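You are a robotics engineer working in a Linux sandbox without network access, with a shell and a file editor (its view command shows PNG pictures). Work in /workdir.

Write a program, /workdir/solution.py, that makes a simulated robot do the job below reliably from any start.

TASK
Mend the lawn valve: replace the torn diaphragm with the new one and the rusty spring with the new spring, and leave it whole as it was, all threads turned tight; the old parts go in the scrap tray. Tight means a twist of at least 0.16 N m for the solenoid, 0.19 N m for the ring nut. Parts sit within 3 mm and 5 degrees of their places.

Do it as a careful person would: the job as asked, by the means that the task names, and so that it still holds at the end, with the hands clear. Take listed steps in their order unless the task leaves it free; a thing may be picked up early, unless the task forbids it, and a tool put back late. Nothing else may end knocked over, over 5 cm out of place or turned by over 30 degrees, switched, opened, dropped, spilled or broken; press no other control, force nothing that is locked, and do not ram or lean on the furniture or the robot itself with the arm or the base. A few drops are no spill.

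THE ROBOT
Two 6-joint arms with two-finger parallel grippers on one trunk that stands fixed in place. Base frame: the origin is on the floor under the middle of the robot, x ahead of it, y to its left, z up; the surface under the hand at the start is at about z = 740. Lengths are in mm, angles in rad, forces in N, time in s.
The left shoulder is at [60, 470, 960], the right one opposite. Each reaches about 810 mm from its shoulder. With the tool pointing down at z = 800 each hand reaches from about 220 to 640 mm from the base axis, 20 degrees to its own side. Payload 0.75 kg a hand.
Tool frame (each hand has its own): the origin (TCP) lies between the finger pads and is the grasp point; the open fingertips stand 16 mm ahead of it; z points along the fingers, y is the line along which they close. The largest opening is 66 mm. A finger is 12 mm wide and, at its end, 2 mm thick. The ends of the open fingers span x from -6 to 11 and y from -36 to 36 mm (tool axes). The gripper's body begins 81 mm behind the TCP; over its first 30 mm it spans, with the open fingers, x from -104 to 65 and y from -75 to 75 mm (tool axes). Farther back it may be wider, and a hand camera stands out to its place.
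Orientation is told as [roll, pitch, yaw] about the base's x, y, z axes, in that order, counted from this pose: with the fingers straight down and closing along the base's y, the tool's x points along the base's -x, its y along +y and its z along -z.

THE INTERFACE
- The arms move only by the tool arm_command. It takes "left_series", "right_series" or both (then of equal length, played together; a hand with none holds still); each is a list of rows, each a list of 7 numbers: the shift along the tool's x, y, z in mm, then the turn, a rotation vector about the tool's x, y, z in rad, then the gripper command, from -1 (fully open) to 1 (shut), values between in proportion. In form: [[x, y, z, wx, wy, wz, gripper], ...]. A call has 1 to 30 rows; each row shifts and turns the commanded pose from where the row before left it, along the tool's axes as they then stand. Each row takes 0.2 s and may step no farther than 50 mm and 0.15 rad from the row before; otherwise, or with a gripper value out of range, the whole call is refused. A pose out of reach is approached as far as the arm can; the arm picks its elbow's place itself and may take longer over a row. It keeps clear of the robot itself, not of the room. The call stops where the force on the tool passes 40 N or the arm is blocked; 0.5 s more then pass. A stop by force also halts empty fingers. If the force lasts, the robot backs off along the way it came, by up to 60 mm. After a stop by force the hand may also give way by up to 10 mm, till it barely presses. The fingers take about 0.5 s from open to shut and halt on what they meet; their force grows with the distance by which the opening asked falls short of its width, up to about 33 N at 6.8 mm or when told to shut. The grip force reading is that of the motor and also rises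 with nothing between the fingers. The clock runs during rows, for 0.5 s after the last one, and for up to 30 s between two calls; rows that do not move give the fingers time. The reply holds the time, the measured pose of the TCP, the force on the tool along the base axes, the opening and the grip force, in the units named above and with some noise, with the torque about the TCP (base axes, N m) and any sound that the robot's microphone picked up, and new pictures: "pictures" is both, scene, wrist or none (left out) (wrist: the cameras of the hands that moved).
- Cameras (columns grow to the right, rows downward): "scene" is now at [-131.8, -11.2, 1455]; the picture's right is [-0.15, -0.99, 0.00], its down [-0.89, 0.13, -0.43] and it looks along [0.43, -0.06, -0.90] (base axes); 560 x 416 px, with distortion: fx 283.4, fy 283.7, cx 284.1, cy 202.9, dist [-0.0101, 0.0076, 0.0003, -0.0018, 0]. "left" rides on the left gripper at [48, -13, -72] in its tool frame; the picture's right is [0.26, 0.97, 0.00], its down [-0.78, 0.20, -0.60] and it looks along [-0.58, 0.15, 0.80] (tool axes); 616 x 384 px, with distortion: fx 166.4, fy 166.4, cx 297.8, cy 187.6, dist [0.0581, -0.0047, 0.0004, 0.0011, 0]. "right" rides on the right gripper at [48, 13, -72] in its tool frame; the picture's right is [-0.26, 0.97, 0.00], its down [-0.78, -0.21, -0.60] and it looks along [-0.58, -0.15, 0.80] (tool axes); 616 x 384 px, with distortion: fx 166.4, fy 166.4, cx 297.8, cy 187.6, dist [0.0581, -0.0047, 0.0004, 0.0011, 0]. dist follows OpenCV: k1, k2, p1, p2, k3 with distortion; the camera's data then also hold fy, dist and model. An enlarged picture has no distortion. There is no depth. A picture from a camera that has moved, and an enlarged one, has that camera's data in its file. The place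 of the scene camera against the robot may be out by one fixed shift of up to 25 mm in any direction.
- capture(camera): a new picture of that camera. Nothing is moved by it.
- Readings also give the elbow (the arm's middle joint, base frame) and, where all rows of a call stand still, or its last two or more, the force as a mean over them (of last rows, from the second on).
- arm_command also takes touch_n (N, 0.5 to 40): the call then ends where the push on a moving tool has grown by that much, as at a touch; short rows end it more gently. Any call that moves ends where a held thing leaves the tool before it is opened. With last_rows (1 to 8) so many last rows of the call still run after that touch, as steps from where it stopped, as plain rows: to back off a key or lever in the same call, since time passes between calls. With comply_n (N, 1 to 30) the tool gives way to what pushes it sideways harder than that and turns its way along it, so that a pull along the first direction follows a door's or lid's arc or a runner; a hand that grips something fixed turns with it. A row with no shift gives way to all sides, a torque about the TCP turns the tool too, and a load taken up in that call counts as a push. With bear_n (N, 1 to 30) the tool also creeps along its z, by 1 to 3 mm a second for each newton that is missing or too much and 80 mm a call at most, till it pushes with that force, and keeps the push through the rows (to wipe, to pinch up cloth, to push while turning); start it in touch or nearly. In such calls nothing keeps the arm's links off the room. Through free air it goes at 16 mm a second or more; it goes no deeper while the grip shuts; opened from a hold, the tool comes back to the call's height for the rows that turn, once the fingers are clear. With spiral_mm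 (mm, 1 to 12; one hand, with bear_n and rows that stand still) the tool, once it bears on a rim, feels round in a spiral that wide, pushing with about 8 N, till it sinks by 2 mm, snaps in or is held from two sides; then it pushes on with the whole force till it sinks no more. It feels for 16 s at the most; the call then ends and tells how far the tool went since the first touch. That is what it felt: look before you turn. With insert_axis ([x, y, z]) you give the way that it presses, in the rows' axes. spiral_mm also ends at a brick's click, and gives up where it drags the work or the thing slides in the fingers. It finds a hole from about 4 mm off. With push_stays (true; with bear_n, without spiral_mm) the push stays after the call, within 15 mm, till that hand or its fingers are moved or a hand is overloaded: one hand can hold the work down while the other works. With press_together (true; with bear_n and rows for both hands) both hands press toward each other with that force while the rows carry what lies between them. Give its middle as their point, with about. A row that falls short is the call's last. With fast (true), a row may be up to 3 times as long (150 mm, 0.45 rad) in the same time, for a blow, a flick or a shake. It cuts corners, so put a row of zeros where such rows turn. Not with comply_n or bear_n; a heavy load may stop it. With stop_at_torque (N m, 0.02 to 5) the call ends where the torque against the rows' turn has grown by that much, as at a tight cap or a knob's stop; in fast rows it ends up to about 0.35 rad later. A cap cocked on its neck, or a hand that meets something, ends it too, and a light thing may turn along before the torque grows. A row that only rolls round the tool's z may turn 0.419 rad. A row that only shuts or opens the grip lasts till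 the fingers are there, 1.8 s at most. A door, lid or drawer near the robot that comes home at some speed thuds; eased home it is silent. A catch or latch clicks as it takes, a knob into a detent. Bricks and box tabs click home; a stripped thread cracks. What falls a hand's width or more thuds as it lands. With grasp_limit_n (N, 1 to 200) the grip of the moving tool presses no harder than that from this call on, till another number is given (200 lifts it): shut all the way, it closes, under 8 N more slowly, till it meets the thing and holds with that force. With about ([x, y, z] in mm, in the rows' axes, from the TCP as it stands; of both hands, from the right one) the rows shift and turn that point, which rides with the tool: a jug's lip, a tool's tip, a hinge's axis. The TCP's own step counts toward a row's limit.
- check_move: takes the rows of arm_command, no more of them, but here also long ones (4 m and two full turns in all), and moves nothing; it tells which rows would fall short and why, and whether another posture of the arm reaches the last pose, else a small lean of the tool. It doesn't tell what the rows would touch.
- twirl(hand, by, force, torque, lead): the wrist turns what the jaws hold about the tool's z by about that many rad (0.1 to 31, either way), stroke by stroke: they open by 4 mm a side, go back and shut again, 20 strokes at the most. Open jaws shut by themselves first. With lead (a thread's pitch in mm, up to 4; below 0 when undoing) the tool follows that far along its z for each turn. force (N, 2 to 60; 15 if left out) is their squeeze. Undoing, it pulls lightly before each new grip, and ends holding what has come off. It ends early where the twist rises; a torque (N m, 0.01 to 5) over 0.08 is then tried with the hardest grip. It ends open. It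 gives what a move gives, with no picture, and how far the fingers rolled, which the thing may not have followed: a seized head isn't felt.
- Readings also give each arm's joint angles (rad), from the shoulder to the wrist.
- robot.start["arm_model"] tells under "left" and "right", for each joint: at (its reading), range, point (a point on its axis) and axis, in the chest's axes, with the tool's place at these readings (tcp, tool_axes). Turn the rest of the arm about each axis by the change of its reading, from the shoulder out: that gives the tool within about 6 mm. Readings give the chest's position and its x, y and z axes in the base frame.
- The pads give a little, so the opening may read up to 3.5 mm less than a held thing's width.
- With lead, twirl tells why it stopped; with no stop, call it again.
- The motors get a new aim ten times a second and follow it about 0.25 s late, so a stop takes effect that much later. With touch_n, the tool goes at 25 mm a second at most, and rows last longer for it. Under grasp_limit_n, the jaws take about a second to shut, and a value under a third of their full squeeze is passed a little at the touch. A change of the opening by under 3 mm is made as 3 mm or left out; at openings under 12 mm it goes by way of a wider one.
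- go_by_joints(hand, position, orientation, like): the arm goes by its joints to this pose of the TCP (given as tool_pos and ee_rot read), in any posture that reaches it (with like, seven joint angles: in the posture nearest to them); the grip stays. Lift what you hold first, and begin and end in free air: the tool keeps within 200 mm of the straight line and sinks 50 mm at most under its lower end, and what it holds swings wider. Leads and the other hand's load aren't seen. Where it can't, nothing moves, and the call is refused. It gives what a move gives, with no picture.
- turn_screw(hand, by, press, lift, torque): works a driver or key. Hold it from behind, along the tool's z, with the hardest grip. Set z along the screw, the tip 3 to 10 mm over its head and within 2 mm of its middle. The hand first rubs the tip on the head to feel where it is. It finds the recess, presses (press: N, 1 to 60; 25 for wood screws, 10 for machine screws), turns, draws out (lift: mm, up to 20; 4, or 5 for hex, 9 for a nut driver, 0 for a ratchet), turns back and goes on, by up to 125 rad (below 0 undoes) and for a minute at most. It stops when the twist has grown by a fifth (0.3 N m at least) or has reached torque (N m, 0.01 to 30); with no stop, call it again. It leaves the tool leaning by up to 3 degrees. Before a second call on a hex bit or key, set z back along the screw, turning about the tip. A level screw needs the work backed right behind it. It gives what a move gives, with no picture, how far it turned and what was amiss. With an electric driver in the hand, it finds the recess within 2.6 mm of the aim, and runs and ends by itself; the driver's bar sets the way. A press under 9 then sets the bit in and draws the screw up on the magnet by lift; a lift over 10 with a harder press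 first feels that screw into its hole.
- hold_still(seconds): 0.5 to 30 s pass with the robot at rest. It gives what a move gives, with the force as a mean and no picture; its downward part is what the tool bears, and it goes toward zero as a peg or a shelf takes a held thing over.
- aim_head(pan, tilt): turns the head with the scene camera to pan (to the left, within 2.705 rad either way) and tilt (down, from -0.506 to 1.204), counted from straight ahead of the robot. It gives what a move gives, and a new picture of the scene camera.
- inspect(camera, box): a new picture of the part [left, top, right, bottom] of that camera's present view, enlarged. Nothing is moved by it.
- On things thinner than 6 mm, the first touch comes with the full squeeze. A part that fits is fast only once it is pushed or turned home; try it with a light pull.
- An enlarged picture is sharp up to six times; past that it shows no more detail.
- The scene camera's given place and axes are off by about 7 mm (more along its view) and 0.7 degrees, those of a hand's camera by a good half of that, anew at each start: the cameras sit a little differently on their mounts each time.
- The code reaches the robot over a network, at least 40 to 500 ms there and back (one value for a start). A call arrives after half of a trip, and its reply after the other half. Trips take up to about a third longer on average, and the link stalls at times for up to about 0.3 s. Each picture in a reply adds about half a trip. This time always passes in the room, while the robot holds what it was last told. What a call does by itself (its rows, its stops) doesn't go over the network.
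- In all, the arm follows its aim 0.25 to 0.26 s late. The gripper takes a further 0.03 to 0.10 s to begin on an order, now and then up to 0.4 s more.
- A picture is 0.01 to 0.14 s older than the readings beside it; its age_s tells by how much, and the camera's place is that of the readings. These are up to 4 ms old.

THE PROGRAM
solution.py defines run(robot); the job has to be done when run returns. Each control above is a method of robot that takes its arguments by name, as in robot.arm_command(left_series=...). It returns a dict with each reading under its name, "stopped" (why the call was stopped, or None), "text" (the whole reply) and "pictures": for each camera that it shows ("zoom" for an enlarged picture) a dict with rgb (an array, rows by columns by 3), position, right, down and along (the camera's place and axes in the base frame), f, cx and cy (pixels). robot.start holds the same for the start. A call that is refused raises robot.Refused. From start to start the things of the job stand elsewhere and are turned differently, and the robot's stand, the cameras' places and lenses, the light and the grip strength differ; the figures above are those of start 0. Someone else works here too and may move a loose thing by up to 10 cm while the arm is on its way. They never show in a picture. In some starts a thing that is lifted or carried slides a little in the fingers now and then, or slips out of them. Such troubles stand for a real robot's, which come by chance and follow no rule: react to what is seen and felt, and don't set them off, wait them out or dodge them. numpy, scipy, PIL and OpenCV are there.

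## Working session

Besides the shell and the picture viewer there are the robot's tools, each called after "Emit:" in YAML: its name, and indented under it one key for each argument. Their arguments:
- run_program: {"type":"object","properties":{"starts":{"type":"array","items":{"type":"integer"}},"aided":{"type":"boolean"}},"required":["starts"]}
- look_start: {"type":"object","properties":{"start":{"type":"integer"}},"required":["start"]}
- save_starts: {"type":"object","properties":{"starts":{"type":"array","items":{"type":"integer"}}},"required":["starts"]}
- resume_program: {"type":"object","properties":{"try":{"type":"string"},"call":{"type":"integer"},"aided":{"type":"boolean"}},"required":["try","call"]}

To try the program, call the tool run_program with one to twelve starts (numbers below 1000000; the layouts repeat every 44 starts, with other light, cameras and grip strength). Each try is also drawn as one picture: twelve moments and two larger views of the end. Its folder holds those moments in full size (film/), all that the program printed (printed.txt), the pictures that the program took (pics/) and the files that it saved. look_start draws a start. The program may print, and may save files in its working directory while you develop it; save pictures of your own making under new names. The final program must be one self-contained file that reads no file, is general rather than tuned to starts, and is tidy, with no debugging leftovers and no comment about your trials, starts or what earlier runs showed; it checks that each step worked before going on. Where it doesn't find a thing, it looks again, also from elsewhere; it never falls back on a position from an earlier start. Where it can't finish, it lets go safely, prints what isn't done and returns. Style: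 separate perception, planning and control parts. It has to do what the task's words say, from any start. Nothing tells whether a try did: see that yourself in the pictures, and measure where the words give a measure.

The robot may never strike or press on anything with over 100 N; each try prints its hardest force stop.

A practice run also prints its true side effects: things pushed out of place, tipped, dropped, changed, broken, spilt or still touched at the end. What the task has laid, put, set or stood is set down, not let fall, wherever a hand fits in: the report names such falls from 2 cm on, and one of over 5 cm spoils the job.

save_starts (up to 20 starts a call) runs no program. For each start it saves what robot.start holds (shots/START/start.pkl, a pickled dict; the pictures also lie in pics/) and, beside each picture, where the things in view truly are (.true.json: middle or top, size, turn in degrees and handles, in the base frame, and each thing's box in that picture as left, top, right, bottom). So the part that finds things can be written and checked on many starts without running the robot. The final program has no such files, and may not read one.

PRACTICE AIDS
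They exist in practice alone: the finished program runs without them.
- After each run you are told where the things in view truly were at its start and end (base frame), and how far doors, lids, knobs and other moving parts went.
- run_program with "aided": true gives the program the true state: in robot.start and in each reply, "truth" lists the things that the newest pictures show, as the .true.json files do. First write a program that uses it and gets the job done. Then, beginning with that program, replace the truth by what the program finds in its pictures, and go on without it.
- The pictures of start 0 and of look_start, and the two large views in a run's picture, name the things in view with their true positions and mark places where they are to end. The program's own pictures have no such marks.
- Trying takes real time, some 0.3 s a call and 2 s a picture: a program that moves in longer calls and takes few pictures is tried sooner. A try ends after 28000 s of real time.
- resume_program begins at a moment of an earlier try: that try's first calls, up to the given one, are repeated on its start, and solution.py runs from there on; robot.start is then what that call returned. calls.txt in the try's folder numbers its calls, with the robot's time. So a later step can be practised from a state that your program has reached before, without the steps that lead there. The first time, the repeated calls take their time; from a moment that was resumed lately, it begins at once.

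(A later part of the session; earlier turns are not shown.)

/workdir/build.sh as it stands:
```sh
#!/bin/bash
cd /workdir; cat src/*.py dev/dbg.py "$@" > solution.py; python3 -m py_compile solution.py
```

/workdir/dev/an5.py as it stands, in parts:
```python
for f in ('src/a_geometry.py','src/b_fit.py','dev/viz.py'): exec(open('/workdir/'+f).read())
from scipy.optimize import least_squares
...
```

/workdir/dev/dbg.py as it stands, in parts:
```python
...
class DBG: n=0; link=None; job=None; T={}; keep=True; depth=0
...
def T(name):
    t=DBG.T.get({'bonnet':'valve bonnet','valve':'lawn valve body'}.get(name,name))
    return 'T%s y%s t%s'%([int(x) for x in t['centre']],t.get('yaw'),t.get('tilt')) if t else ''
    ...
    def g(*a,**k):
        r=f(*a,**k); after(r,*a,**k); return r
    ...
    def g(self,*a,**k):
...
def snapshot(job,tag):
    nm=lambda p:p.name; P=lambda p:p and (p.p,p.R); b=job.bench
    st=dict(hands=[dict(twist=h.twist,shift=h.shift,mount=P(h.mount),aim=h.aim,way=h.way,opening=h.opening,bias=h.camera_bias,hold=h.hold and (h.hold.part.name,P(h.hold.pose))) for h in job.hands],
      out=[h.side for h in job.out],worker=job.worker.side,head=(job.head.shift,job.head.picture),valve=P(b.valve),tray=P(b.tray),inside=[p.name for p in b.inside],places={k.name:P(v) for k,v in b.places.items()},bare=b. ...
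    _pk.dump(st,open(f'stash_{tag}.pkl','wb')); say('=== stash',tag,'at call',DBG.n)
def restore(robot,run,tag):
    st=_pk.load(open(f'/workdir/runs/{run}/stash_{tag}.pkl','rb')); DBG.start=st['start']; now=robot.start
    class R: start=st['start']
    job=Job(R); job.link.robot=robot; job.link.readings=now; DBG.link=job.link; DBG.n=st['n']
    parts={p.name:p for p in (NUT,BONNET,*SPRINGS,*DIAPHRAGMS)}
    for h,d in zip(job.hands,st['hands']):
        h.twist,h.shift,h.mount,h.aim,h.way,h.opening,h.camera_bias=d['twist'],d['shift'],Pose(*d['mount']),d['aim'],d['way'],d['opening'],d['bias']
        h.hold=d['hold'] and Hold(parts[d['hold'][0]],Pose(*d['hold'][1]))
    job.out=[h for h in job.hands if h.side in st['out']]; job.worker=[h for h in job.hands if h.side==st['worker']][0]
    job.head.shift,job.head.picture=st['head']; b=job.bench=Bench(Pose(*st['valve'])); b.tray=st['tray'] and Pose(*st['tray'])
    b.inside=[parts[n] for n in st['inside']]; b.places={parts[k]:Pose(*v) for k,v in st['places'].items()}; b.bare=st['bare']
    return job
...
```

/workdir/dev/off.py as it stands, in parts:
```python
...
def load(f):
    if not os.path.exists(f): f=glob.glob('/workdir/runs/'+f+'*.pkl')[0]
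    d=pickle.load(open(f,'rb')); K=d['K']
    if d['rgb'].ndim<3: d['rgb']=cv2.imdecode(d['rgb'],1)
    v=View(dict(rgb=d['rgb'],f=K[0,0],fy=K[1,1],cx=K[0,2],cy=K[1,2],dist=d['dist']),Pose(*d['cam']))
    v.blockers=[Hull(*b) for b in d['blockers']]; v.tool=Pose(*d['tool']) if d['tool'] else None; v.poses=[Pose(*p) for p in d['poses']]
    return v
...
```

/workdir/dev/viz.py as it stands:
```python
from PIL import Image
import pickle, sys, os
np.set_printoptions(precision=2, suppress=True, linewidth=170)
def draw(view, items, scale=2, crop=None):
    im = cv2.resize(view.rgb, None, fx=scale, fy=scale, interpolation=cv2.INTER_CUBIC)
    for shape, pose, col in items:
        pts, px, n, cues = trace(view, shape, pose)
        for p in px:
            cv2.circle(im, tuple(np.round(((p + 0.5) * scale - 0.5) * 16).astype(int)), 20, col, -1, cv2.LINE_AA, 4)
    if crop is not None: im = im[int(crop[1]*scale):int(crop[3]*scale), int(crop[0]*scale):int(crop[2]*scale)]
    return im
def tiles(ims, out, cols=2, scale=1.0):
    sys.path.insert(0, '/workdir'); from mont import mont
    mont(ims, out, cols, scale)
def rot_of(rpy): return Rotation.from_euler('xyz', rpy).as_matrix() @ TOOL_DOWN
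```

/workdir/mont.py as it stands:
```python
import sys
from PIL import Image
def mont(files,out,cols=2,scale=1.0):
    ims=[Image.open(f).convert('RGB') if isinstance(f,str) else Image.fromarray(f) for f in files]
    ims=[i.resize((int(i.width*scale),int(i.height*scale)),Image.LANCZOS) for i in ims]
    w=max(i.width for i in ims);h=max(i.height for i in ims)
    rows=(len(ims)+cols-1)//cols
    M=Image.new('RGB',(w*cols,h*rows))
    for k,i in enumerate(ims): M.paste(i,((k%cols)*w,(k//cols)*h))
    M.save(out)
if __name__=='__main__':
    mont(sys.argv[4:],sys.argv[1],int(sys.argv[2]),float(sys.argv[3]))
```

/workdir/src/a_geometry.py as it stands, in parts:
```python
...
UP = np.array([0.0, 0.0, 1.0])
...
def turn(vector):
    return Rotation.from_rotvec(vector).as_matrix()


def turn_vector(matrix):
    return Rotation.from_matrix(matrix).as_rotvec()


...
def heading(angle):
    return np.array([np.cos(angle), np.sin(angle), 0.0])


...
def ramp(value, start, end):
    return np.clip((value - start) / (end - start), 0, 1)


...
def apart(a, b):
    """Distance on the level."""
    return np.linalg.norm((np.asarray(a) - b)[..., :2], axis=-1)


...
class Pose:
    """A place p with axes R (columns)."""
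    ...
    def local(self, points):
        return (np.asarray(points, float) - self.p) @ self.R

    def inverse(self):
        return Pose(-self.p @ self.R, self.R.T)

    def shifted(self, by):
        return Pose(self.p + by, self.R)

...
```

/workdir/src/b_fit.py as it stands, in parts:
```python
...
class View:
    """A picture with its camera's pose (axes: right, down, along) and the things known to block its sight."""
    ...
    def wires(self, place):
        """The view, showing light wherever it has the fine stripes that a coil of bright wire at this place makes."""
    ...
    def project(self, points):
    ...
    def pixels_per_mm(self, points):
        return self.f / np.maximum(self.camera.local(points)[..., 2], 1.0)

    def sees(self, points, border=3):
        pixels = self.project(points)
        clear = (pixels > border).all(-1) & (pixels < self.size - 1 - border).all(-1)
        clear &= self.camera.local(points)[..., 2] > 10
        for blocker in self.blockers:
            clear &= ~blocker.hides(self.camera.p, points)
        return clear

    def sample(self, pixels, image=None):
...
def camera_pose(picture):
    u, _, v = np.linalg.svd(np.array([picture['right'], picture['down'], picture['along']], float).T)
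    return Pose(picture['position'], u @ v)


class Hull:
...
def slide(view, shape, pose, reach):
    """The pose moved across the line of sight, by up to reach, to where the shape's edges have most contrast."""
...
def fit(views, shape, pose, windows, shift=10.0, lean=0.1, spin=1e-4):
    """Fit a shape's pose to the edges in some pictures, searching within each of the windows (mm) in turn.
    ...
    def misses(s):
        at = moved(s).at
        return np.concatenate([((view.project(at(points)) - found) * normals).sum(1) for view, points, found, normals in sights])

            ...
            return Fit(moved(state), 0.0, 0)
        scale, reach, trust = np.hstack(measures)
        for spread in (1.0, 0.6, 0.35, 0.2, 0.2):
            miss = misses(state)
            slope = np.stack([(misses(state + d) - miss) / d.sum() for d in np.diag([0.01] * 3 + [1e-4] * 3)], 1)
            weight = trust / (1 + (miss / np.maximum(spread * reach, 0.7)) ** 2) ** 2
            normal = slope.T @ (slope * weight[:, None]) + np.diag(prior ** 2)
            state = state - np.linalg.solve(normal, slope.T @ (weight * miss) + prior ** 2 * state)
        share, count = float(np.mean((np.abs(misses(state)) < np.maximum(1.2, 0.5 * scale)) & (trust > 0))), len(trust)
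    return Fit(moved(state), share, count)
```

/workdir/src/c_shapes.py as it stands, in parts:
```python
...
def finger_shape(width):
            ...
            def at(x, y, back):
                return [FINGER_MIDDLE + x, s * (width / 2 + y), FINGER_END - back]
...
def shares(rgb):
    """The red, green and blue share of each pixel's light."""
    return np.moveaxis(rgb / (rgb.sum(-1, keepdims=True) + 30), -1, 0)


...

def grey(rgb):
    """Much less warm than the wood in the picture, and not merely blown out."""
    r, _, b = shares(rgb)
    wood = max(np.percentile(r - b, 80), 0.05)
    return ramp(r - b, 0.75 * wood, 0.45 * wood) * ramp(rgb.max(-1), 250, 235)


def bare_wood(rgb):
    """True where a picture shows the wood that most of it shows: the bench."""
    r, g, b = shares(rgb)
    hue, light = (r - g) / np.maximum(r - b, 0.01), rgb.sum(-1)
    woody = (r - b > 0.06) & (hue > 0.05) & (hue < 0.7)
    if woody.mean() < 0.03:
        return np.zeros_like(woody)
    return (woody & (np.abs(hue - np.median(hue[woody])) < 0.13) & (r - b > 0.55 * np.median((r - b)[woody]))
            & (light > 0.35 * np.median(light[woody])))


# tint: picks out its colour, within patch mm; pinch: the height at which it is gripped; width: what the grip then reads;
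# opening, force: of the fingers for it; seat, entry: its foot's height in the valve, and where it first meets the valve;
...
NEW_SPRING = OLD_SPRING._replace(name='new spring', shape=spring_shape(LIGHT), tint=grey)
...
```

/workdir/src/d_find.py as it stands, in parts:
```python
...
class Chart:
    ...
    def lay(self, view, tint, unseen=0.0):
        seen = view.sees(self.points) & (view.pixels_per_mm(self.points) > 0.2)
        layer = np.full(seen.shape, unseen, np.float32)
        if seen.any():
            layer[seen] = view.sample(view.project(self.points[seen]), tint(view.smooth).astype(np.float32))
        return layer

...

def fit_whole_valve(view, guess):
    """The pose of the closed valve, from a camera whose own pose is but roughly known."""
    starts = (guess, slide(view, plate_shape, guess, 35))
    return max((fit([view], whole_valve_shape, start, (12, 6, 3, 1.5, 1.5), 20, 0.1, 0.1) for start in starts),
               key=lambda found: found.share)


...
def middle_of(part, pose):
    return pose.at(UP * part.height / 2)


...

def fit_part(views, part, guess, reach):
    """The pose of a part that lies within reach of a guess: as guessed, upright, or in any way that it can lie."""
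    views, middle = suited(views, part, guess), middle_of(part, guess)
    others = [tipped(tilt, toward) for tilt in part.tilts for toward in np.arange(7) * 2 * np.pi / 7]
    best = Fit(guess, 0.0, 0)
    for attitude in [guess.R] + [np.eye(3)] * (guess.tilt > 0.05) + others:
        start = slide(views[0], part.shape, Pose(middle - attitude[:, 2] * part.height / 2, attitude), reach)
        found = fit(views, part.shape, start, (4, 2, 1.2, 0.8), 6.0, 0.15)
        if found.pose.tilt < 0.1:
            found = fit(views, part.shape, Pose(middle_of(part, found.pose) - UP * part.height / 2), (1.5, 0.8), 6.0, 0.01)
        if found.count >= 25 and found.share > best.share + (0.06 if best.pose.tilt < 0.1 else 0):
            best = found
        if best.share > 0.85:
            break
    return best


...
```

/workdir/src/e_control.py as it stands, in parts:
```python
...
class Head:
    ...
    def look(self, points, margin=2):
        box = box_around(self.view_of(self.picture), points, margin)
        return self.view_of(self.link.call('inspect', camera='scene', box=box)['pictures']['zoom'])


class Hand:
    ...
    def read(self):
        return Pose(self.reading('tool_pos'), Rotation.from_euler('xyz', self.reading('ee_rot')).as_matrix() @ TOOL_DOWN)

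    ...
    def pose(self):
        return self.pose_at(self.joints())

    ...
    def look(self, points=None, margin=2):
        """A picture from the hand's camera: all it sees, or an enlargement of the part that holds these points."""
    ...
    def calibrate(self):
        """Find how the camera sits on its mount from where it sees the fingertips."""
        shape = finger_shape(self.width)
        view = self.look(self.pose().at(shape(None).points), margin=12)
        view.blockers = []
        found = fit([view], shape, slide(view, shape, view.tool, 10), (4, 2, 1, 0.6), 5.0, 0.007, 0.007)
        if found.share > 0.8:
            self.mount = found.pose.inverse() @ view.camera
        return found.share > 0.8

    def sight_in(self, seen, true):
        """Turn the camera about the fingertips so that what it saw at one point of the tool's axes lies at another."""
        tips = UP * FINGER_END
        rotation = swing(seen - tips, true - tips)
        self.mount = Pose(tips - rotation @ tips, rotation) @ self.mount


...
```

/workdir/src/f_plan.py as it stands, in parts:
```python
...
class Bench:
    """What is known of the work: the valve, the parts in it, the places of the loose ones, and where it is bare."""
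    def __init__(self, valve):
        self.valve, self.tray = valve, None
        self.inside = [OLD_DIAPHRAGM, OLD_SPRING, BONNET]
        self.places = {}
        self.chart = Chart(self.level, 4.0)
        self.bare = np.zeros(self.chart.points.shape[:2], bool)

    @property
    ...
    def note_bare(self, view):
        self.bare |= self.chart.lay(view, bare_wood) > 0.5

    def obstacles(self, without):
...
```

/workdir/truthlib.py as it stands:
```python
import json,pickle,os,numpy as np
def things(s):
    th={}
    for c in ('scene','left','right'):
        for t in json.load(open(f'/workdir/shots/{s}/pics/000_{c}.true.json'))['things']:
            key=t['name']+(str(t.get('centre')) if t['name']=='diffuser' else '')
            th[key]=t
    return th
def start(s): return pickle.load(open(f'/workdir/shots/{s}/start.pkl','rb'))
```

```bash
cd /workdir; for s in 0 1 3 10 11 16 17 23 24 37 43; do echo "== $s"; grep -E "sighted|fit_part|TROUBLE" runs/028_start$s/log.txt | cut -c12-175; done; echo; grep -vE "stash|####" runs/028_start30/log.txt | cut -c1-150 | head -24
```

```text
== 0
  fit_part new diaphragm 1 [429.6 167.7 747. ] d [ 3.6  1.7 -4.2] tilt [ 0.1 -0.7] share 1.00 132 T[427, 162, 750] y12.0 t0
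  fit_part new spring 1 [288.5 223.7 750.2] d [ 0.5  1.7 -3. ] tilt [-0.  -0.2] share 0.72 64 T[284, 215, 760] y-118.0 t0
 sighted [305.1  -7.4 742.9] twist [-5.5 -0.5] mount [ 52.5 -16.7 -73.1] [-0.   0.7  0.1] dist 545
== 1
  fit_part new diaphragm 1 [531.4 256.4 754.7] d [-2.6 -1.6  3.5] tilt [-0.1 -0.4] share 1.00 125 T[529, 254, 758] y-5.0 t0
  fit_part new spring 1 [373.8 267.8 749. ] d [ 3.8  3.8 -4.2] tilt [-33.8 104.1] share 0.53 64 T[375, 265, 751] y-139.0 t0
  fit_part new spring 1 [588.5 264.1 749. ] d [-5.5 -1.9 -4.2] tilt [0. 0.] share 0.25 64 T[375, 265, 751] y-139.0 t0
  fit_part new spring 1 [ 351.  -131.   760.2] d [11. 11.  7.] tilt [-0.  0.] share 0.55 64 T[375, 265, 751] y-139.0 t0
  fit_part new spring 1 [370.4 265.9 753.5] d [0.4 1.9 0.4] tilt [ 5.  -7.6] share 0.55 64 T[375, 265, 751] y-139.0 t0
  fit_part new spring 1 [222.  365.2 742.5] d [-14.  -12.8 -10.7] tilt [ 2.2 93.5] share 0.44 25 T[375, 265, 751] y-139.0 t0
  fit_part new spring 1 [251.6 524.5 762.8] d [13.6  2.5  9.7] tilt [-84.3  -6.5] share 0.27 64 T[375, 265, 751] y-139.0 t0
  fit_part new spring 1 [ 222.1 -331.7  746.1] d [-13.9  24.3  -7. ] tilt [-0.5 66.2] share 0.93 28 T[375, 265, 751] y-139.0 t0
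 TROUBLE in settle the left hand did not get within [-2.7  2.6 -7.7] mm of its place
 sighted [462.2  31.6 742. ] twist [0.3 0.5] mount [ 48.5 -14.7 -72.2] [-0.   0.7 -0.2] dist 595
== 3
  fit_part new diaphragm 1 [193.6 266.2 752. ] d [1.6 2.2 0.3] tilt [ -3.4 -22.7] share 0.70 105 T[196, 267, 757] y123.0 t25
  fit_part new spring 1 [ 223.9 -152.4  746.4] d [-8.1 -4.4 -7.3] tilt [-37.6 -92.7] share 0.81 31 T[238, 366, 760] y-33.0 t0
 sighted [315.8  13.3 741.9] twist [ 2.5 -0.8] mount [ 40.6 -16.  -70.5] [ 0.3 -0.2 -0.6] dist 523
== 10
  fit_part new diaphragm 1 [493.6 246.2 733.4] d [ 11.6   6.2 -15.8] tilt [ 0.  -0.3] share 1.00 127 T[480, 249, 750] y-92.0 t0
  fit_part new spring 1 [474.2 240.9 753.9] d [2.2 4.9 2.8] tilt [ 13.5 -12.4] share 0.53 64 T[489, 392, 751] y33.0 t0
  fit_part new spring 1 [477.2 242.9 754. ] d [3.2 4.9 2.8] tilt [74.5 49.8] share 0.50 64 T[489, 392, 751] y33.0 t0
  fit_part new spring 1 [493.  302.6 746.7] d [-5.  -1.4 -4.4] tilt [-0.9  6.4] share 0.39 64 T[489, 392, 751] y33.0 t0
  fit_part new spring 1 [488.3 382.9 747.5] d [-3.7  0.9 -3.6] tilt [ 38.1 -81.6] share 0.67 64 T[489, 392, 751] y33.0 t0
 sighted [408.3 -19.2 739.8] twist [ 1.8 -1.3] mount [ 50.8  14.3 -77.2] [ 0.3  0.2 -0.1] dist 570
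== 11
  fit_part new diaphragm 1 [462.9 280.  747.6] d [ 2.9  2.  -3.2] tilt [ 9.  18.7] share 1.00 124 T[453, 272, 756] y-144.0 t22
  fit_part new spring 1 [401.1 249.1 746.4] d [-0.9  3.1 -6.5] tilt [  33.3 -106.3] share 0.81 64 T[400, 244, 750] y-168.0 t90
 sighted [367.   85.1 741.7] twist [-0.6 -1.5] mount [ 48.8 -16.7 -73.6] [-0.2  0.2 -0.2] dist 492
== 16
  fit_part new diaphragm 1 [546.8 384.8 748.5] d [ 0.8  0.8 -2.5] tilt [ 0.3 -0.4] share 1.00 125 T[542, 377, 750] y-16.0 t0
  fit_part new spring 1 [314.3 258.2 750.7] d [ 0.3  0.2 -2.3] tilt [ 0. -0.] share 0.53 64 T[309, 251, 760] y14.0 t0
  fit_part new spring 1 [623.4 -94.8 758.4] d [9.4 3.2 5.4] tilt [ 93.1 -15.2] share 0.44 64 T[309, 251, 760] y14.0 t0
  fit_part new spring 1 [ 599.6 -184.7  750.6] d [-2.4 -4.7 -2.4] tilt [-29.3 -90.8] share 0.52 64 T[309, 251, 760] y14.0 t0
  fit_part new spring 1 [312.4 259.1 751.6] d [-1.6  1.1 -1.4] tilt [81.3 45.9] share 0.61 64 T[309, 251, 760] y14.0 t0
 sighted [463.6  37.1 740.4] twist [ 0.7 -0.7] mount [ 45.7  -9.  -67.7] [-0.3  0.3 -0.1] dist 592
== 17
  fit_part new diaphragm 1 [228.1 249.2 752.8] d [-1.9 -0.8  1.9] tilt [ 0.3 -0.2] share 0.93 86 T[231, 251, 758] y74.0 t0
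  fit_part new spring 1 [296.2  82.3 754.9] d [-5.8 -1.7  2. ] tilt [-0.1  0.1] share 0.72 64 T[301, 88, 751] y171.0 t0
 sighted [483.3  77.3 742.2] twist [3.  1.5] mount [ 49.2 -14.3 -71.5] [ 0.3  0.2 -0.4] dist 577
== 23
  fit_part new diaphragm 1 [446.8 319.  746. ] d [ 6.8  7.  -6.5] tilt [0.5 0.4] share 1.00 127 T[436, 313, 758] y-171.0 t0
  fit_part new spring 1 [433.5 314.2 746.5] d [-2.5 10.2 -8. ] tilt [  45.8 -104.1] share 0.47 64 T[338, 324, 751] y-89.0 t0
  fit_part new spring 1 [537.5 263.4 749.9] d [-6.5 -0.6 -4.6] tilt [-0.  0.] share 0.33 64 T[338, 324, 751] y-89.0 t0
  fit_part new spring 1 [ 302.5 -158.4  760.8] d [  4.5 -16.4   6.3] tilt [ 0.2 -0. ] share 0.48 64 T[338, 324, 751] y-89.0 t0
  fit_part new spring 1 [340.5 324.2 753.7] d [-1.5  0.2 -0.8] tilt [ 3.7 -5.6] share 0.86 64 T[338, 324, 751] y-89.0 t0
 sighted [428.4 -26.5 743.3] twist [0.1 2.1] mount [ 44.4  11.  -74.1] [-0.2  0.7  0. ] dist 576
== 24
  fit_part new diaphragm 1 [442.4 356.8 755.6] d [-3.6 -3.2  5.3] tilt [ 0.3 -0.3] share 1.00 127 T[437, 350, 758] y46.0 t0
  fit_part new spring 1 [544.1 330.  748.5] d [-5.9  8.  -3.7] tilt [-44.2 -75. ] share 0.75 64 T[539, 323, 750] y-123.0 t90
 sighted [452.5 129.  740. ] twist [-1.2 -2.5] mount [ 50.6 -11.6 -72. ] [-0.4 -0.2 -0.1] dist 520
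== 37
  fit_part new diaphragm 1 [309.4 378.4 749.9] d [ 1.4  0.4 -1.8] tilt [ 0.6 -0.2] share 1.00 132 T[301, 373, 758] y-37.0 t0
  fit_part new spring 1 [313.6 -64.8 757.5] d [ 17.6 -16.8   3.7] tilt [  9.  124.1] share 0.67 64 T[512, 476, 751] y164.0 t0
 sighted [447.3  25.7 743.1] twist [3.5 0.2] mount [ 46.2 -10.9 -72.4] [-0.4  0.6 -0.1] dist 589
== 43
  fit_part new diaphragm 1 [461.  155.7 746.8] d [ 3.  -0.3 -4.2] tilt [ 0.2 -0.3] share 1.00 130 T[463, 148, 750] y155.0 t0
  fit_part new spring 1 [586.5 221.7 748.6] d [-5.5 -2.3 -4.3] tilt [0. 0.] share 0.22 64 T[547, 402, 751] y-123.0 t0
  fit_part new spring 1 [ 350.7 -194.   764.7] d [12.7 -6.  11.7] tilt [-29.8 -84.5] share 0.58 64 T[547, 402, 751] y-123.0 t0
  fit_part new spring 1 [ 366.2 -213.8  743.7] d [-13.8 -15.8  -9.3] tilt [-46.9 -74. ] share 0.52 64 T[547, 402, 751] y-123.0 t0
  fit_part new spring 1 [543.3 411.3 751.1] d [ 1.3  1.3 -1.8] tilt [-65.8  70. ] share 0.66 64 T[547, 402, 751] y-123.0 t0
 sighted [434.8  -4.7 743.1] twist [4.4 0.4] mount [ 43.1  15.2 -74.9] [-0.5  0.3  0.1] dist 597

[   4    7] whole [508.9 129.2 727.5] tilt [ 0.1 -0.5] share 1.00 T[488, 124, 775] y-32.0 t0
[   4    7] > introduce left 
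[   8   12]  whole [495.1 118.2 740.7] tilt [-0.5 -1.8] share 1.00 T[488, 124, 775] y-32.0 t0
[  14   19] > introduce right 
[  26   39]  TROUBLE in introduce the right hand cannot make out its fingers
[  30   45] whole [509.6 129.3 726.7] tilt [ 0.1 -0.5] share 1.00 T[488, 124, 775] y-32.0 t0
[  30   45] > introduce left 
[  34   50]  whole [488.  119.9 740.8] tilt [-0.1 -0.1] share 1.00 T[488, 124, 775] y-32.0 t0
[  40   58] > introduce right 
[  52   77]  TROUBLE in introduce the right hand cannot make out its fingers
[  56   84] whole [509.6 129.3 726.7] tilt [ 0.1 -0.5] share 1.00 T[488, 124, 775] y-32.0 t0
[  56   84] > introduce left 
[  60   88]  whole [487.7 120.3 741. ] tilt [-0. -0.] share 1.00 T[488, 124, 775] y-32.0 t0
[  66   96] > introduce right 
[  71  106]  whole [492.2 132.8 740.4] tilt [ 0.4 -0.1] share 0.98 T[488, 124, 775] y-32.0 t0
[  77  113] > find_tray
[  82  120] > find new diaphragm
[  86  123]  fit_part new diaphragm 1 [494.8 348.7 751.6] d [ 0.8 -1.3  1.1] tilt [ 7.1 18. ] share 1.00 125 T[496, 350, 756] y95.0 t20
[  86  123] > find new spring
[  89  125]  fit_part new spring 1 [426.5 204.  751.1] d [-1.5  2.  -1.4] tilt [64.5 59.8] share 0.31 64 T[357, 394, 750] y71.0 t90
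[  90  125]  fit_part new spring 1 [563.3 158.1 760.5] d [11.3  2.1  8. ] tilt [-86.8 -21.3] share 0.42 64 T[357, 394, 750] y71.0 t90
[  91  125]  fit_part new spring 1 [586.4 117.7 752.6] d [0.4 7.7 0.1] tilt [-87.6 -19. ] share 0.44 64 T[357, 394, 750] y71.0 t90
[  93  125]  fit_part new spring 1 [349.6 387.6 754.9] d [-0.4 -2.4  2.4] tilt [16.1 96.5] share 0.69 64 T[357, 394, 750] y71.0 t90
[  95  132] plate [484.6 120.9 741. ] d [-3.1  0.5] yaw 150.2 share 0.59 96 T[488, 124, 775] y-32.0 t0
```

```bash
cd /workdir && ls runs/028_start30/pics | head -20 | tr '\n' ' '; python3 mont.py view/a.png 4 0.6 $(ls runs/028_start30/pics/*zoom*.png | sed -n '2,6p') $(ls runs/028_start30/z_*bare0.jpg | head -4) $(ls runs/028_start30/z_*plate0.jpg | head -3)
```

```text
000_left.json 000_left.png 000_right.json 000_right.png 000_scene.json 000_scene.png 004_scene.json 004_scene.png 005_zoom.json 005_zoom.png 008_zoom.json 008_zoom.png 010_zoom.json 010_zoom.png 012_left.json 012_left.png 014_left.json 014_left.png 017_left.json 017_left.png 
```

View /workdir/view/a.png

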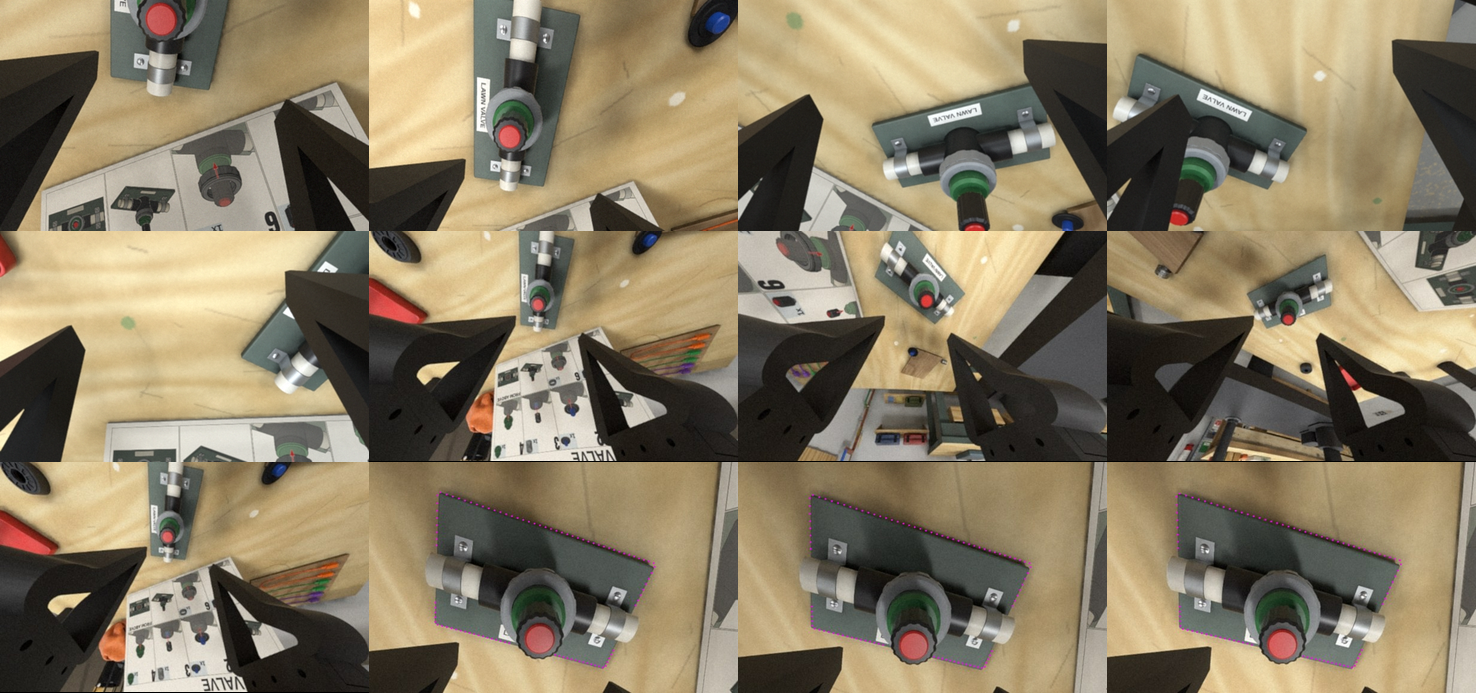

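```bash
cd /workdir && cat > dev/an16.py <<'E'
exec(open('/workdir/dev/off.py').read())
import json
def mount(side):
    s = 1 if side == 'left' else -1
    return camera_pose({'position': [48.3, -12.8 * s, -72.4], 'right': [0.256 * s, 0.9667, 0],'down': [-0.7757, 0.2055 * s, -0.5968], 'along': [-0.5768, 0.1528 * s, 0.8024]})
fs=sorted(glob.glob('runs/028_start30/pics/*zoom.json'))
ims=[]
for f in fs[3:8]:
    d=json.load(open(f)); d['rgb']=np.array(Image.open(f[:-4]+'png').convert('RGB')); v=View(d)
    tool=v.camera@mount('right').inverse(); shape=finger_shape(66)
    st=slide(v,shape,tool,10); g=fit([v],shape,st,(4,2,1,.6),5.0,.007,.007)
    st2=slide(v,shape,tool,14); g2=fit([v],shape,st2,(4,2,1,.6),5.0,.012,.012)
    print(f[-14:],tool.local(st.p),tool.local(g.pose.p),round(g.share,2),g.count,'|',tool.local(st2.p),tool.local(g2.pose.p),np.degrees(turn_vector(tool.R.T@g2.pose.R)),round(g2.share,2))
    ims.append(draw(v,[(shape,tool,(0,255,0)),(shape,g.pose,(255,0,255))],1))
tiles(ims[:2],'view/a.png',2,1)
E
python3 dev/an16.py
```

```text
/022_zoom.json [2.78 2.95 2.56] [ 5.69  1.21 -6.74] 0.68 77 | [2.59 2.76 2.39] [ 5.75  1.16 -6.89] [-0.33  0.47  0.06] 0.68
/025_zoom.json [2.04 3.5  2.13] [2.79 3.21 1.73] 0.7 80 | [2.59 2.76 2.39] [3.36 2.69 0.17] [-1.11 -0.07  0.56] 0.68
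/027_zoom.json [ 1.83 -4.69  0.43] [ 6.5   0.72 -9.19] 0.82 77 | [ 2.06 -4.63  0.6 ] [ 6.19  0.26 -7.82] [ 0.58  0.37 -0.29] 0.63
/029_zoom.json [ 2.21 -3.85  0.85] [ 6.5   0.81 -9.18] 0.82 77 | [ 3.61 -1.11  2.39] [ 3.63 -0.   -0.05] [ 0.03  0.4  -0.11] 0.51
/032_zoom.json [2.04 3.5  2.13] [2.79 3.23 1.81] 0.74 80 | [2.33 3.72 2.39] [2.7  3.18 2.16] [-1.18 -0.05  0.8 ] 0.71
```

View /workdir/view/a.png

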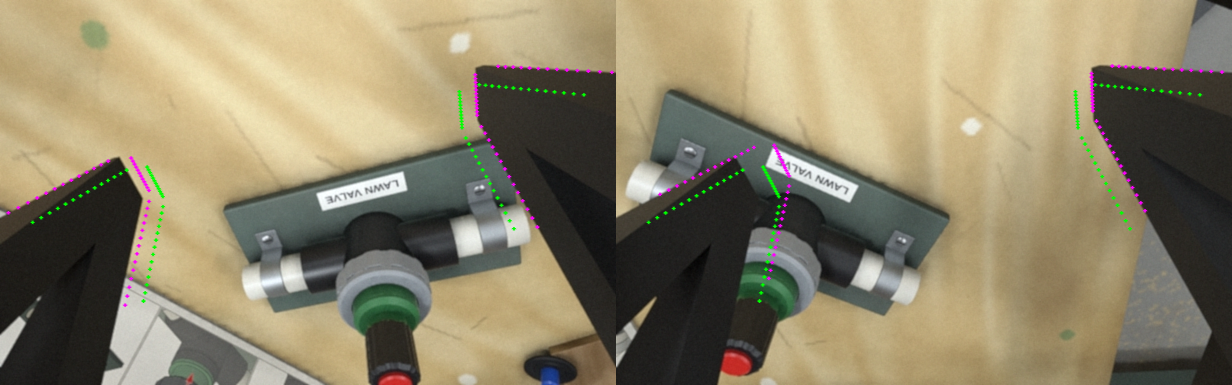

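```bash
cd /workdir && python3 - <<'E'
p='src/d_find.py'; s=open(p).read()
s=s.replace('''def fit_whole_valve(view, guess):''','''def best_of(fits):
    return max(fits, key=lambda found: found.share)


def fit_fingers(view, tool, width):
    """The tool's pose as its own camera sees it, which may sit a centimetre off its place on the mount."""
    shape = finger_shape(width)
    starts = [slide(view, shape, tool.shifted(view.camera.axis * depth), 12) for depth in (0, -7, 7, -14, 14)]
    return best_of(fit([view], shape, start, (5, 3, 2, 1, 0.6), 5.0, 0.007, 0.007) for start in starts)


def fit_whole_valve(view, guess):''')
s=s.replace('''    return max((fit([view], whole_valve_shape, start, (12, 6, 3, 1.5, 1.5), 20, 0.1, 0.1) for start in starts),
               key=lambda found: found.share)''','''    return best_of(fit([view], whole_valve_shape, start, (12, 6, 3, 1.5, 1.5), 20, 0.1, 0.1) for start in starts)''')
open(p,'w').write(s)
p='src/e_control.py'; s=open(p).read()
a=s.index("        shape = finger_shape(self.width)\n        view = self.look"); b=s.index("    def sight_in")
s=s[:a]+'''        view = self.look(self.pose().at(finger_shape(self.width)(None).points), margin=18)
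        view.blockers = []
        found = fit_fingers(view, view.tool, self.width)
        if found.share > 0.85:
            self.mount = found.pose.inverse() @ view.camera
        return found.share > 0.85

'''+s[b:]
open(p,'w').write(s)
p='src/b_fit.py'; s=open(p).read()
s=s.replace('''        share, count = float(np.mean((np.abs(misses(state)) < np.maximum(1.2, 0.5 * scale)) & (trust > 0))), len(trust)''','''        agree = (np.abs(misses(state)) < np.maximum(1.2, max(0.5, 0.65 * window) * scale)) & (trust > 0)
        share, count = float(agree.mean()), len(agree)''')
open(p,'w').write(s)
E
cat > dev/an16.py <<'E'
exec(open('/workdir/dev/off.py').read())
import json
def mount(side):
    s = 1 if side == 'left' else -1
    return camera_pose({'position': [48.3, -12.8 * s, -72.4], 'right': [0.256 * s, 0.9667, 0],'down': [-0.7757, 0.2055 * s, -0.5968], 'along': [-0.5768, 0.1528 * s, 0.8024]})
fs=sorted(glob.glob('runs/028_start30/pics/*zoom.json'))
for f in fs[3:8]:
    d=json.load(open(f)); d['rgb']=np.array(Image.open(f[:-4]+'png').convert('RGB')); v=View(d)
    tool=v.camera@mount('right').inverse(); g=fit_fingers(v,tool,66)
    print(f[-14:],tool.local(g.pose.p),np.degrees(turn_vector(tool.R.T@g.pose.R)),round(g.share,2),g.count)
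import re
ims=[]
for s in (0,1,3,10,16,17,23,37,43,30):
    for f in sorted(glob.glob(f'runs/028_start{s}/z_*new_spring0.pkl')):
        v=load(f); P=v.poses[0]; c=v.project(middle_of(NEW_SPRING,P)).astype(int); r=int(36*v.pixels_per_mm(P.p))
        im=cv2.getRectSubPix(draw(v,[(NEW_SPRING.shape,P,(255,0,255))],1),(2*r,2*r),tuple(map(float,c))); im=cv2.resize(im,(140,140)); cv2.putText(im,str(s),(2,14),0,.5,(255,0,0),2); ims.append(im)
tiles(ims,'view/a.png',10,1)
E
python3 dev/an16.py
```

```text
/022_zoom.json [ 6.5   0.7  -9.23] [ 0.02  0.43 -0.1 ] 1.0 76
/025_zoom.json [ 6.51  0.71 -9.19] [-0.05  0.37 -0.12] 0.95 76
/027_zoom.json [ 6.51  0.72 -9.25] [ 0.04  0.37 -0.12] 0.92 76
/029_zoom.json [ 6.51  0.82 -9.19] [ 0.17  0.36 -0.01] 0.84 76
/032_zoom.json [ 6.49  0.73 -9.22] [ 0.02  0.41 -0.11] 0.99 76
```

View /workdir/view/a.png

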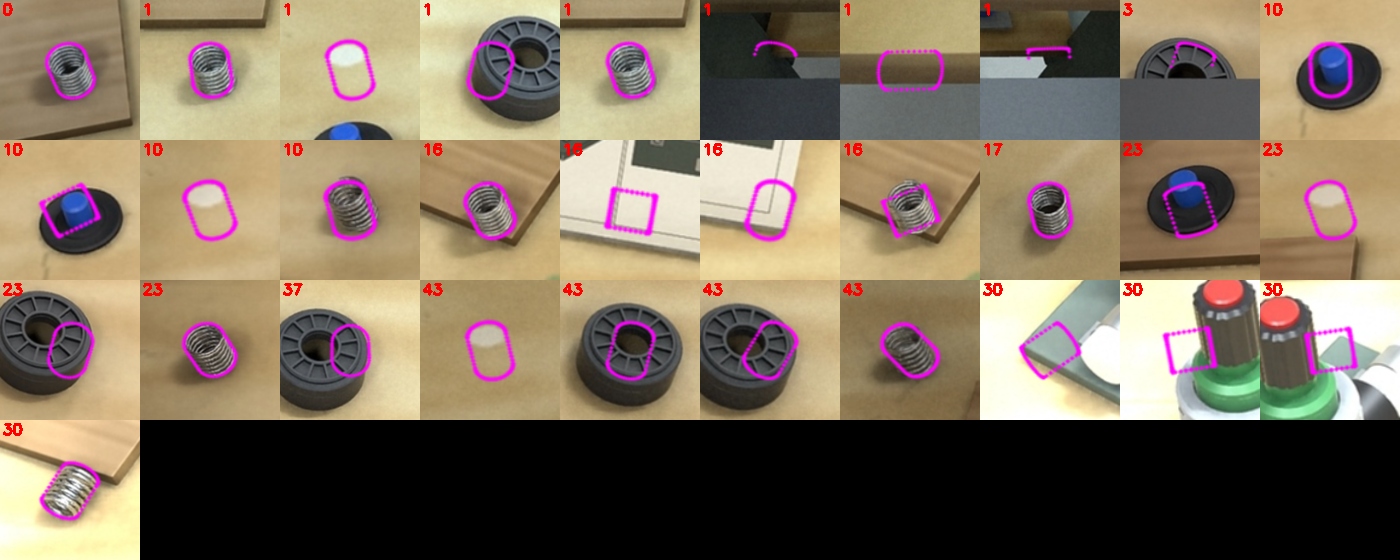

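```bash
cd /workdir && cat > dev/an16.py <<'E'
exec(open('/workdir/dev/off.py').read())
import truthlib
def warm(rgb):
    r,g,b=shares(rgb); return ramp(r-b,0.03,0.07)
T={0:(284,215),1:(375,265),3:(238,366),10:(489,392),11:(400,244),16:(309,251),17:(301,88),23:(338,324),24:(539,323),30:(357,394),37:(512,476),43:(547,402)}
for s in T:
    for f in sorted(glob.glob(f'runs/028_start{s}/z_*new_spring0.pkl')):
        v=load(f); P=v.poses[0]; m=middle_of(NEW_SPRING,P); w=v.wires(m)
        ring=np.array([v.camera.R[:,:2]@heading(a)[:2] for a in np.arange(24)*np.pi/12])
        ins=v.project(m+np.vstack([ring*3,ring*7])); out=v.project(m+np.vstack([ring*20,ring*26]))
        print(s,'TRUE ' if apart(m[:2],np.array(T[s]))<16 else 'false','wires in %.2f out %.2f'%(w.sample(ins).mean()/255,w.sample(out).mean()/255),'warm out %.2f'%warm(v.sample(out)).mean(),'grey in %.2f'%v.sample(ins,grey(v.smooth).astype(np.float32)).mean(),'light in/out %.2f'%(v.sample(ins).mean()/v.sample(out).mean()))
E
PYTHONPATH=. python3 dev/an16.py | sort -k2,2 -s
```

```text
Traceback (most recent call last):
  File "/workdir/dev/an16.py", line 1, in <module>
    exec(open('/workdir/dev/off.py').read())
    ~~~~^^^^^^^^^^^^^^^^^^^^^^^^^^^^^^^^^^^^
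  File "<string>", line 2, in <module>
  File "<string>", line 5, in <module>
ModuleNotFoundError: No module named 'cv2'
```

```bash
cd /workdir && sed -i '/^import truthlib/d' dev/an16.py && python3 dev/an16.py | sort -k2,2 -s
```

```text
0 TRUE  wires in 0.89 out 0.01 warm out 1.00 grey in 1.00 light in/out 0.79
1 TRUE  wires in 0.68 out 0.02 warm out 1.00 grey in 1.00 light in/out 0.72
1 TRUE  wires in 0.69 out 0.02 warm out 1.00 grey in 1.00 light in/out 0.71
10 TRUE  wires in 0.64 out 0.00 warm out 1.00 grey in 0.91 light in/out 0.61
11 TRUE  wires in 0.83 out 0.05 warm out 1.00 grey in 0.75 light in/out 0.72
16 TRUE  wires in 0.66 out 0.02 warm out 1.00 grey in 1.00 light in/out 0.87
16 TRUE  wires in 0.65 out 0.02 warm out 1.00 grey in 0.99 light in/out 0.78
17 TRUE  wires in 0.75 out 0.01 warm out 1.00 grey in 0.98 light in/out 0.61
23 TRUE  wires in 0.97 out 0.01 warm out 1.00 grey in 1.00 light in/out 0.70
24 TRUE  wires in 0.77 out 0.01 warm out 0.99 grey in 0.94 light in/out 0.75
30 TRUE  wires in 0.67 out 0.02 warm out 0.98 grey in 0.84 light in/out 0.79
43 TRUE  wires in 0.56 out 0.01 warm out 1.00 grey in 0.99 light in/out 0.77
1 false wires in 0.01 out 0.01 warm out 0.98 grey in 0.31 light in/out 1.13
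1 false wires in 0.38 out 0.16 warm out 0.59 grey in 0.91 light in/out 0.64
1 false wires in 0.08 out 0.05 warm out 0.23 grey in 1.00 light in/out 0.64
1 false wires in 0.03 out 0.01 warm out 0.61 grey in 0.04 light in/out 0.66
1 false wires in 0.12 out 0.06 warm out 0.27 grey in 0.93 light in/out 0.75
3 false wires in 0.31 out 0.12 warm out 0.42 grey in 0.75 light in/out 0.35
10 false wires in 0.09 out 0.11 warm out 0.87 grey in 1.00 light in/out 0.57
10 false wires in 0.09 out 0.08 warm out 0.79 grey in 1.00 light in/out 0.64
10 false wires in 0.01 out 0.00 warm out 1.00 grey in 0.33 light in/out 1.15
16 false wires in 0.01 out 0.08 warm out 0.39 grey in 0.92 light in/out 1.16
16 false wires in 0.07 out 0.02 warm out 0.70 grey in 0.99 light in/out 1.06
23 false wires in 0.04 out 0.08 warm out 0.75 grey in 1.00 light in/out 0.47
23 false wires in 0.01 out 0.01 warm out 1.00 grey in 0.32 light in/out 1.21
23 false wires in 0.60 out 0.24 warm out 0.70 grey in 1.00 light in/out 0.65
30 false wires in 0.01 out 0.01 warm out 0.25 grey in 0.92 light in/out 0.74
30 false wires in 0.10 out 0.04 warm out 0.28 grey in 0.20 light in/out 1.28
30 false wires in 0.06 out 0.05 warm out 0.20 grey in 0.75 light in/out 1.14
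37 false wires in 0.50 out 0.22 warm out 0.69 grey in 1.00 light in/out 0.56
43 false wires in 0.01 out 0.00 warm out 1.00 grey in 0.30 light in/out 1.13
43 false wires in 0.43 out 0.27 warm out 0.57 grey in 0.60 light in/out 0.73
43 false wires in 0.52 out 0.21 warm out 0.63 grey in 0.93 light in/out 0.55
```

```bash
cd /workdir && python3 - <<'E'
p='src/d_find.py'; s=open(p).read()
s=s.replace('''def fit_part(views, part, guess, reach):''','''def coil_likeness(view, middle):
    """Near 1 where a bright coil lies clear on wood, near 0 on other things."""
    ring = np.array([view.camera.R @ heading(a) for a in np.arange(24) * np.pi / 12])
    inside, around = (view.project(middle + np.vstack([a * ring, b * ring])) for a, b in ((3, 7), (20, 26)))
    wires = view.wires(middle)
    return (wires.sample(inside).mean() - wires.sample(around).mean()) / 255 * warm(view.sample(around)).mean()


def fit_part(views, part, guess, reach):''')
open(p,'w').write(s)
p='src/c_shapes.py'; s=open(p).read()
s=s.replace('''def grey(rgb):''','''def warm(rgb):
    r, _, b = shares(rgb)
    return ramp(r - b, 0.03, 0.07)


def grey(rgb):''')
open(p,'w').write(s)
E
cat > dev/an17.py <<'E'
exec(open('/workdir/dev/off.py').read())
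B={0:(304,281,-77),1:(470,330,-90),3:(265,288,-100),10:(379,421,-107),11:(376,351,-82),16:(389,296,-113),17:(215,202,-31),23:(459,328,-86),24:(459,359,-125),30:(454,434,-111),37:(337,374,-108),43:(470,280,-90)}
for s,(x,y,a) in B.items():
    P=Pose([x,y+3,750],turn(UP*np.radians(a))); g=np.array([[u,w,0] for u in np.linspace(-65,65,14) for w in np.linspace(-40,40,9)])
    o=np.array([[u,w,-9] for u in np.linspace(-125,125,26) for w in np.linspace(-100,100,21) if abs(u)>105 or abs(w)>80])
    out=[]
    for f in sorted(glob.glob(f'runs/028_start{s}/z_*bare0.pkl'))[-6:]+sorted(glob.glob(f'runs/028_start{s}/z_*tile0.pkl'))[1:2]:
        v=load(f); a_,b_=P.at(g),P.at(o); a_,b_=a_[v.sees(a_)],b_[v.sees(b_)]
        if len(a_)<60 or len(b_)<40: continue
        r,gg,b=shares(v.smooth); hue=(r-gg)/np.maximum(r-b,.01); L=v.smooth.sum(-1); woody=(r-b>.06)&(hue>.05)&(hue<.7)
        def c(p):
            rgb=np.median(v.sample(v.project(p)),0); r,g_,b=shares(rgb); return '%.2f/%.2f/%.2f'%((r-g_)/(r-b),r-b,rgb.sum()/np.median(L[woody]))
        out.append(c(a_)+' vs '+c(b_)+' m%.2f'%np.median(hue[woody]))
    print(s,' | '.join(out[:2]+out[-1:]))
E
python3 dev/an17.py
```

```text
0 0.46/0.12/0.77 vs 0.34/0.12/0.81 m0.33 | 0.45/0.12/0.66 vs 0.34/0.11/0.91 m0.31 | 0.38/0.11/0.85 vs 0.27/0.10/1.03 m0.26
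1 0.46/0.16/2.94 vs 0.35/0.14/3.66 m0.43 | 0.48/0.18/1.14 vs 0.40/0.15/1.54 m0.43 | 0.33/0.12/0.80 vs 0.20/0.10/1.06 m0.21
3 0.48/0.17/2.57 vs 0.33/0.15/3.71 m0.41 | 0.48/0.16/0.95 vs 0.35/0.15/1.34 m0.38 | 0.48/0.16/0.78 vs 0.35/0.14/1.05 m0.34
10 0.34/0.12/0.77 vs 0.19/0.10/1.01 m0.21 | 0.38/0.14/0.93 vs 0.28/0.11/1.18 m0.29 | 0.46/0.15/0.80 vs 0.34/0.14/1.04 m0.35
11 0.43/0.14/0.72 vs 0.27/0.12/1.03 m0.28 | 0.41/0.15/0.70 vs 0.31/0.12/1.01 m0.31 | 0.43/0.14/0.74 vs 0.26/0.12/1.05 m0.28
16 0.49/0.17/1.28 vs 0.36/0.14/2.25 m0.39 | 0.47/0.16/0.93 vs 0.37/0.14/1.45 m0.39 | 0.42/0.16/0.85 vs 0.34/0.14/1.04 m0.33
17 0.46/0.16/0.80 vs 0.31/0.15/1.32 m0.34 | 0.46/0.16/0.80 vs 0.31/0.15/1.32 m0.34
23 0.47/0.16/0.96 vs 0.31/0.14/1.40 m0.36 | 0.44/0.16/1.95 vs 0.34/0.14/2.47 m0.37 | 0.48/0.16/0.74 vs 0.36/0.16/1.06 m0.36
24 0.52/0.14/0.72 vs 0.33/0.12/1.10 m0.34 | 0.47/0.13/0.66 vs 0.32/0.11/0.93 m0.32 | 0.47/0.14/0.71 vs 0.31/0.13/0.98 m0.33
30 0.45/0.16/1.24 vs 0.34/0.14/1.81 m0.36 | 0.39/0.13/1.00 vs -0.00/0.04/1.15 m0.32 | 0.39/0.13/1.00 vs -0.00/0.04/1.15 m0.32
37 0.43/0.14/0.97 vs 0.30/0.13/1.21 m0.33 | 0.44/0.14/0.97 vs 0.33/0.12/1.00 m0.33 | 0.44/0.14/0.74 vs 0.32/0.13/1.04 m0.32
43 0.38/0.13/0.84 vs 0.24/0.12/1.01 m0.28 | 0.45/0.17/1.03 vs 0.34/0.16/1.33 m0.38 | 0.44/0.16/0.92 vs 0.33/0.15/1.13 m0.33
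```

```bash
cd /workdir && python3 - <<'E'
p='src/c_shapes.py'; s=open(p).read()
a=s.index('def bare_wood'); b=s.index('# tint: picks')
s=s[:a]+'''def wood_hue(rgb):
    """From 0 for yellow to 1 for red, where the colour is one that wood has; else nan."""
    r, g, b = shares(rgb)
    hue = (r - g) / np.maximum(r - b, 0.01)
    return np.where((r - b > 0.06) & (hue > 0.05) & (hue < 0.7) & (rgb.sum(-1) > 150), hue, np.nan)


'''+s[b:]
open(p,'w').write(s)
p='src/f_plan.py'; s=open(p).read()
s=s.replace('''        self.bare = np.zeros(self.chart.points.shape[:2], bool)
''','''        self.sightings, self.redness = np.zeros((2,) + self.chart.points.shape[:2])
''')
s=s.replace('''        self.bare |= self.chart.lay(view, bare_wood) > 0.5
''','''        hue = self.chart.lay(view, wood_hue, np.nan)
        wood = np.isfinite(hue)
        if wood.sum() > 500:
            self.sightings[wood] += 1
            self.redness[wood] += hue[wood] - np.median(hue[wood])

    @property
    def bare(self):
        """Where the bench's own wood has been seen; boards that lie on it are redder."""
        redness = cv2.blur(self.redness, (3, 3)) / np.maximum(cv2.blur(self.sightings, (3, 3)), 0.1)
        return (self.sightings > 0) & (np.abs(redness) < 0.06)
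''')
open(p,'w').write(s)
p='dev/dbg.py'; s=open(p).read()
s=s.replace("bare=b.bare,","bare=(b.sightings,b.redness),").replace("b.bare=st['bare']","b.sightings,b.redness=st['bare']")
open(p,'w').write(s)
E
cat > dev/an17.py <<'E'
exec(open('/workdir/dev/off.py').read())
B={0:(304,281,-77),1:(470,330,-90),3:(265,288,-100),10:(379,421,-107),11:(376,351,-82),16:(389,296,-113),17:(215,202,-31),23:(459,328,-86),24:(459,359,-125),30:(454,434,-111),37:(337,374,-108),43:(470,280,-90)}
ims=[]
for s,(x,y,a) in B.items():
    b=Bench(Pose([0,0,742]))
    for f in sorted(glob.glob(f'runs/028_start{s}/z_*bare0.pkl'))[-6:]: b.note_bare(load(f))
    im=np.dstack([b.bare*200+(b.sightings>0)*50]*3).astype(np.uint8)
    P=Pose([x,y+3,750],turn(UP*np.radians(a))); c=P.at(np.array([[85,60,0],[-85,60,0],[-85,-60,0],[85,-60,0.]]))
    cv2.polylines(im,[np.c_[(c[:,1]+760)/4,(c[:,0]-120)/4].astype(np.int32)],True,(255,0,0)); ims.append(im[::-1,::-1].copy())
tiles(ims,'view/a.png',4,1)
E
python3 dev/an17.py
```

```text
(no output)
```

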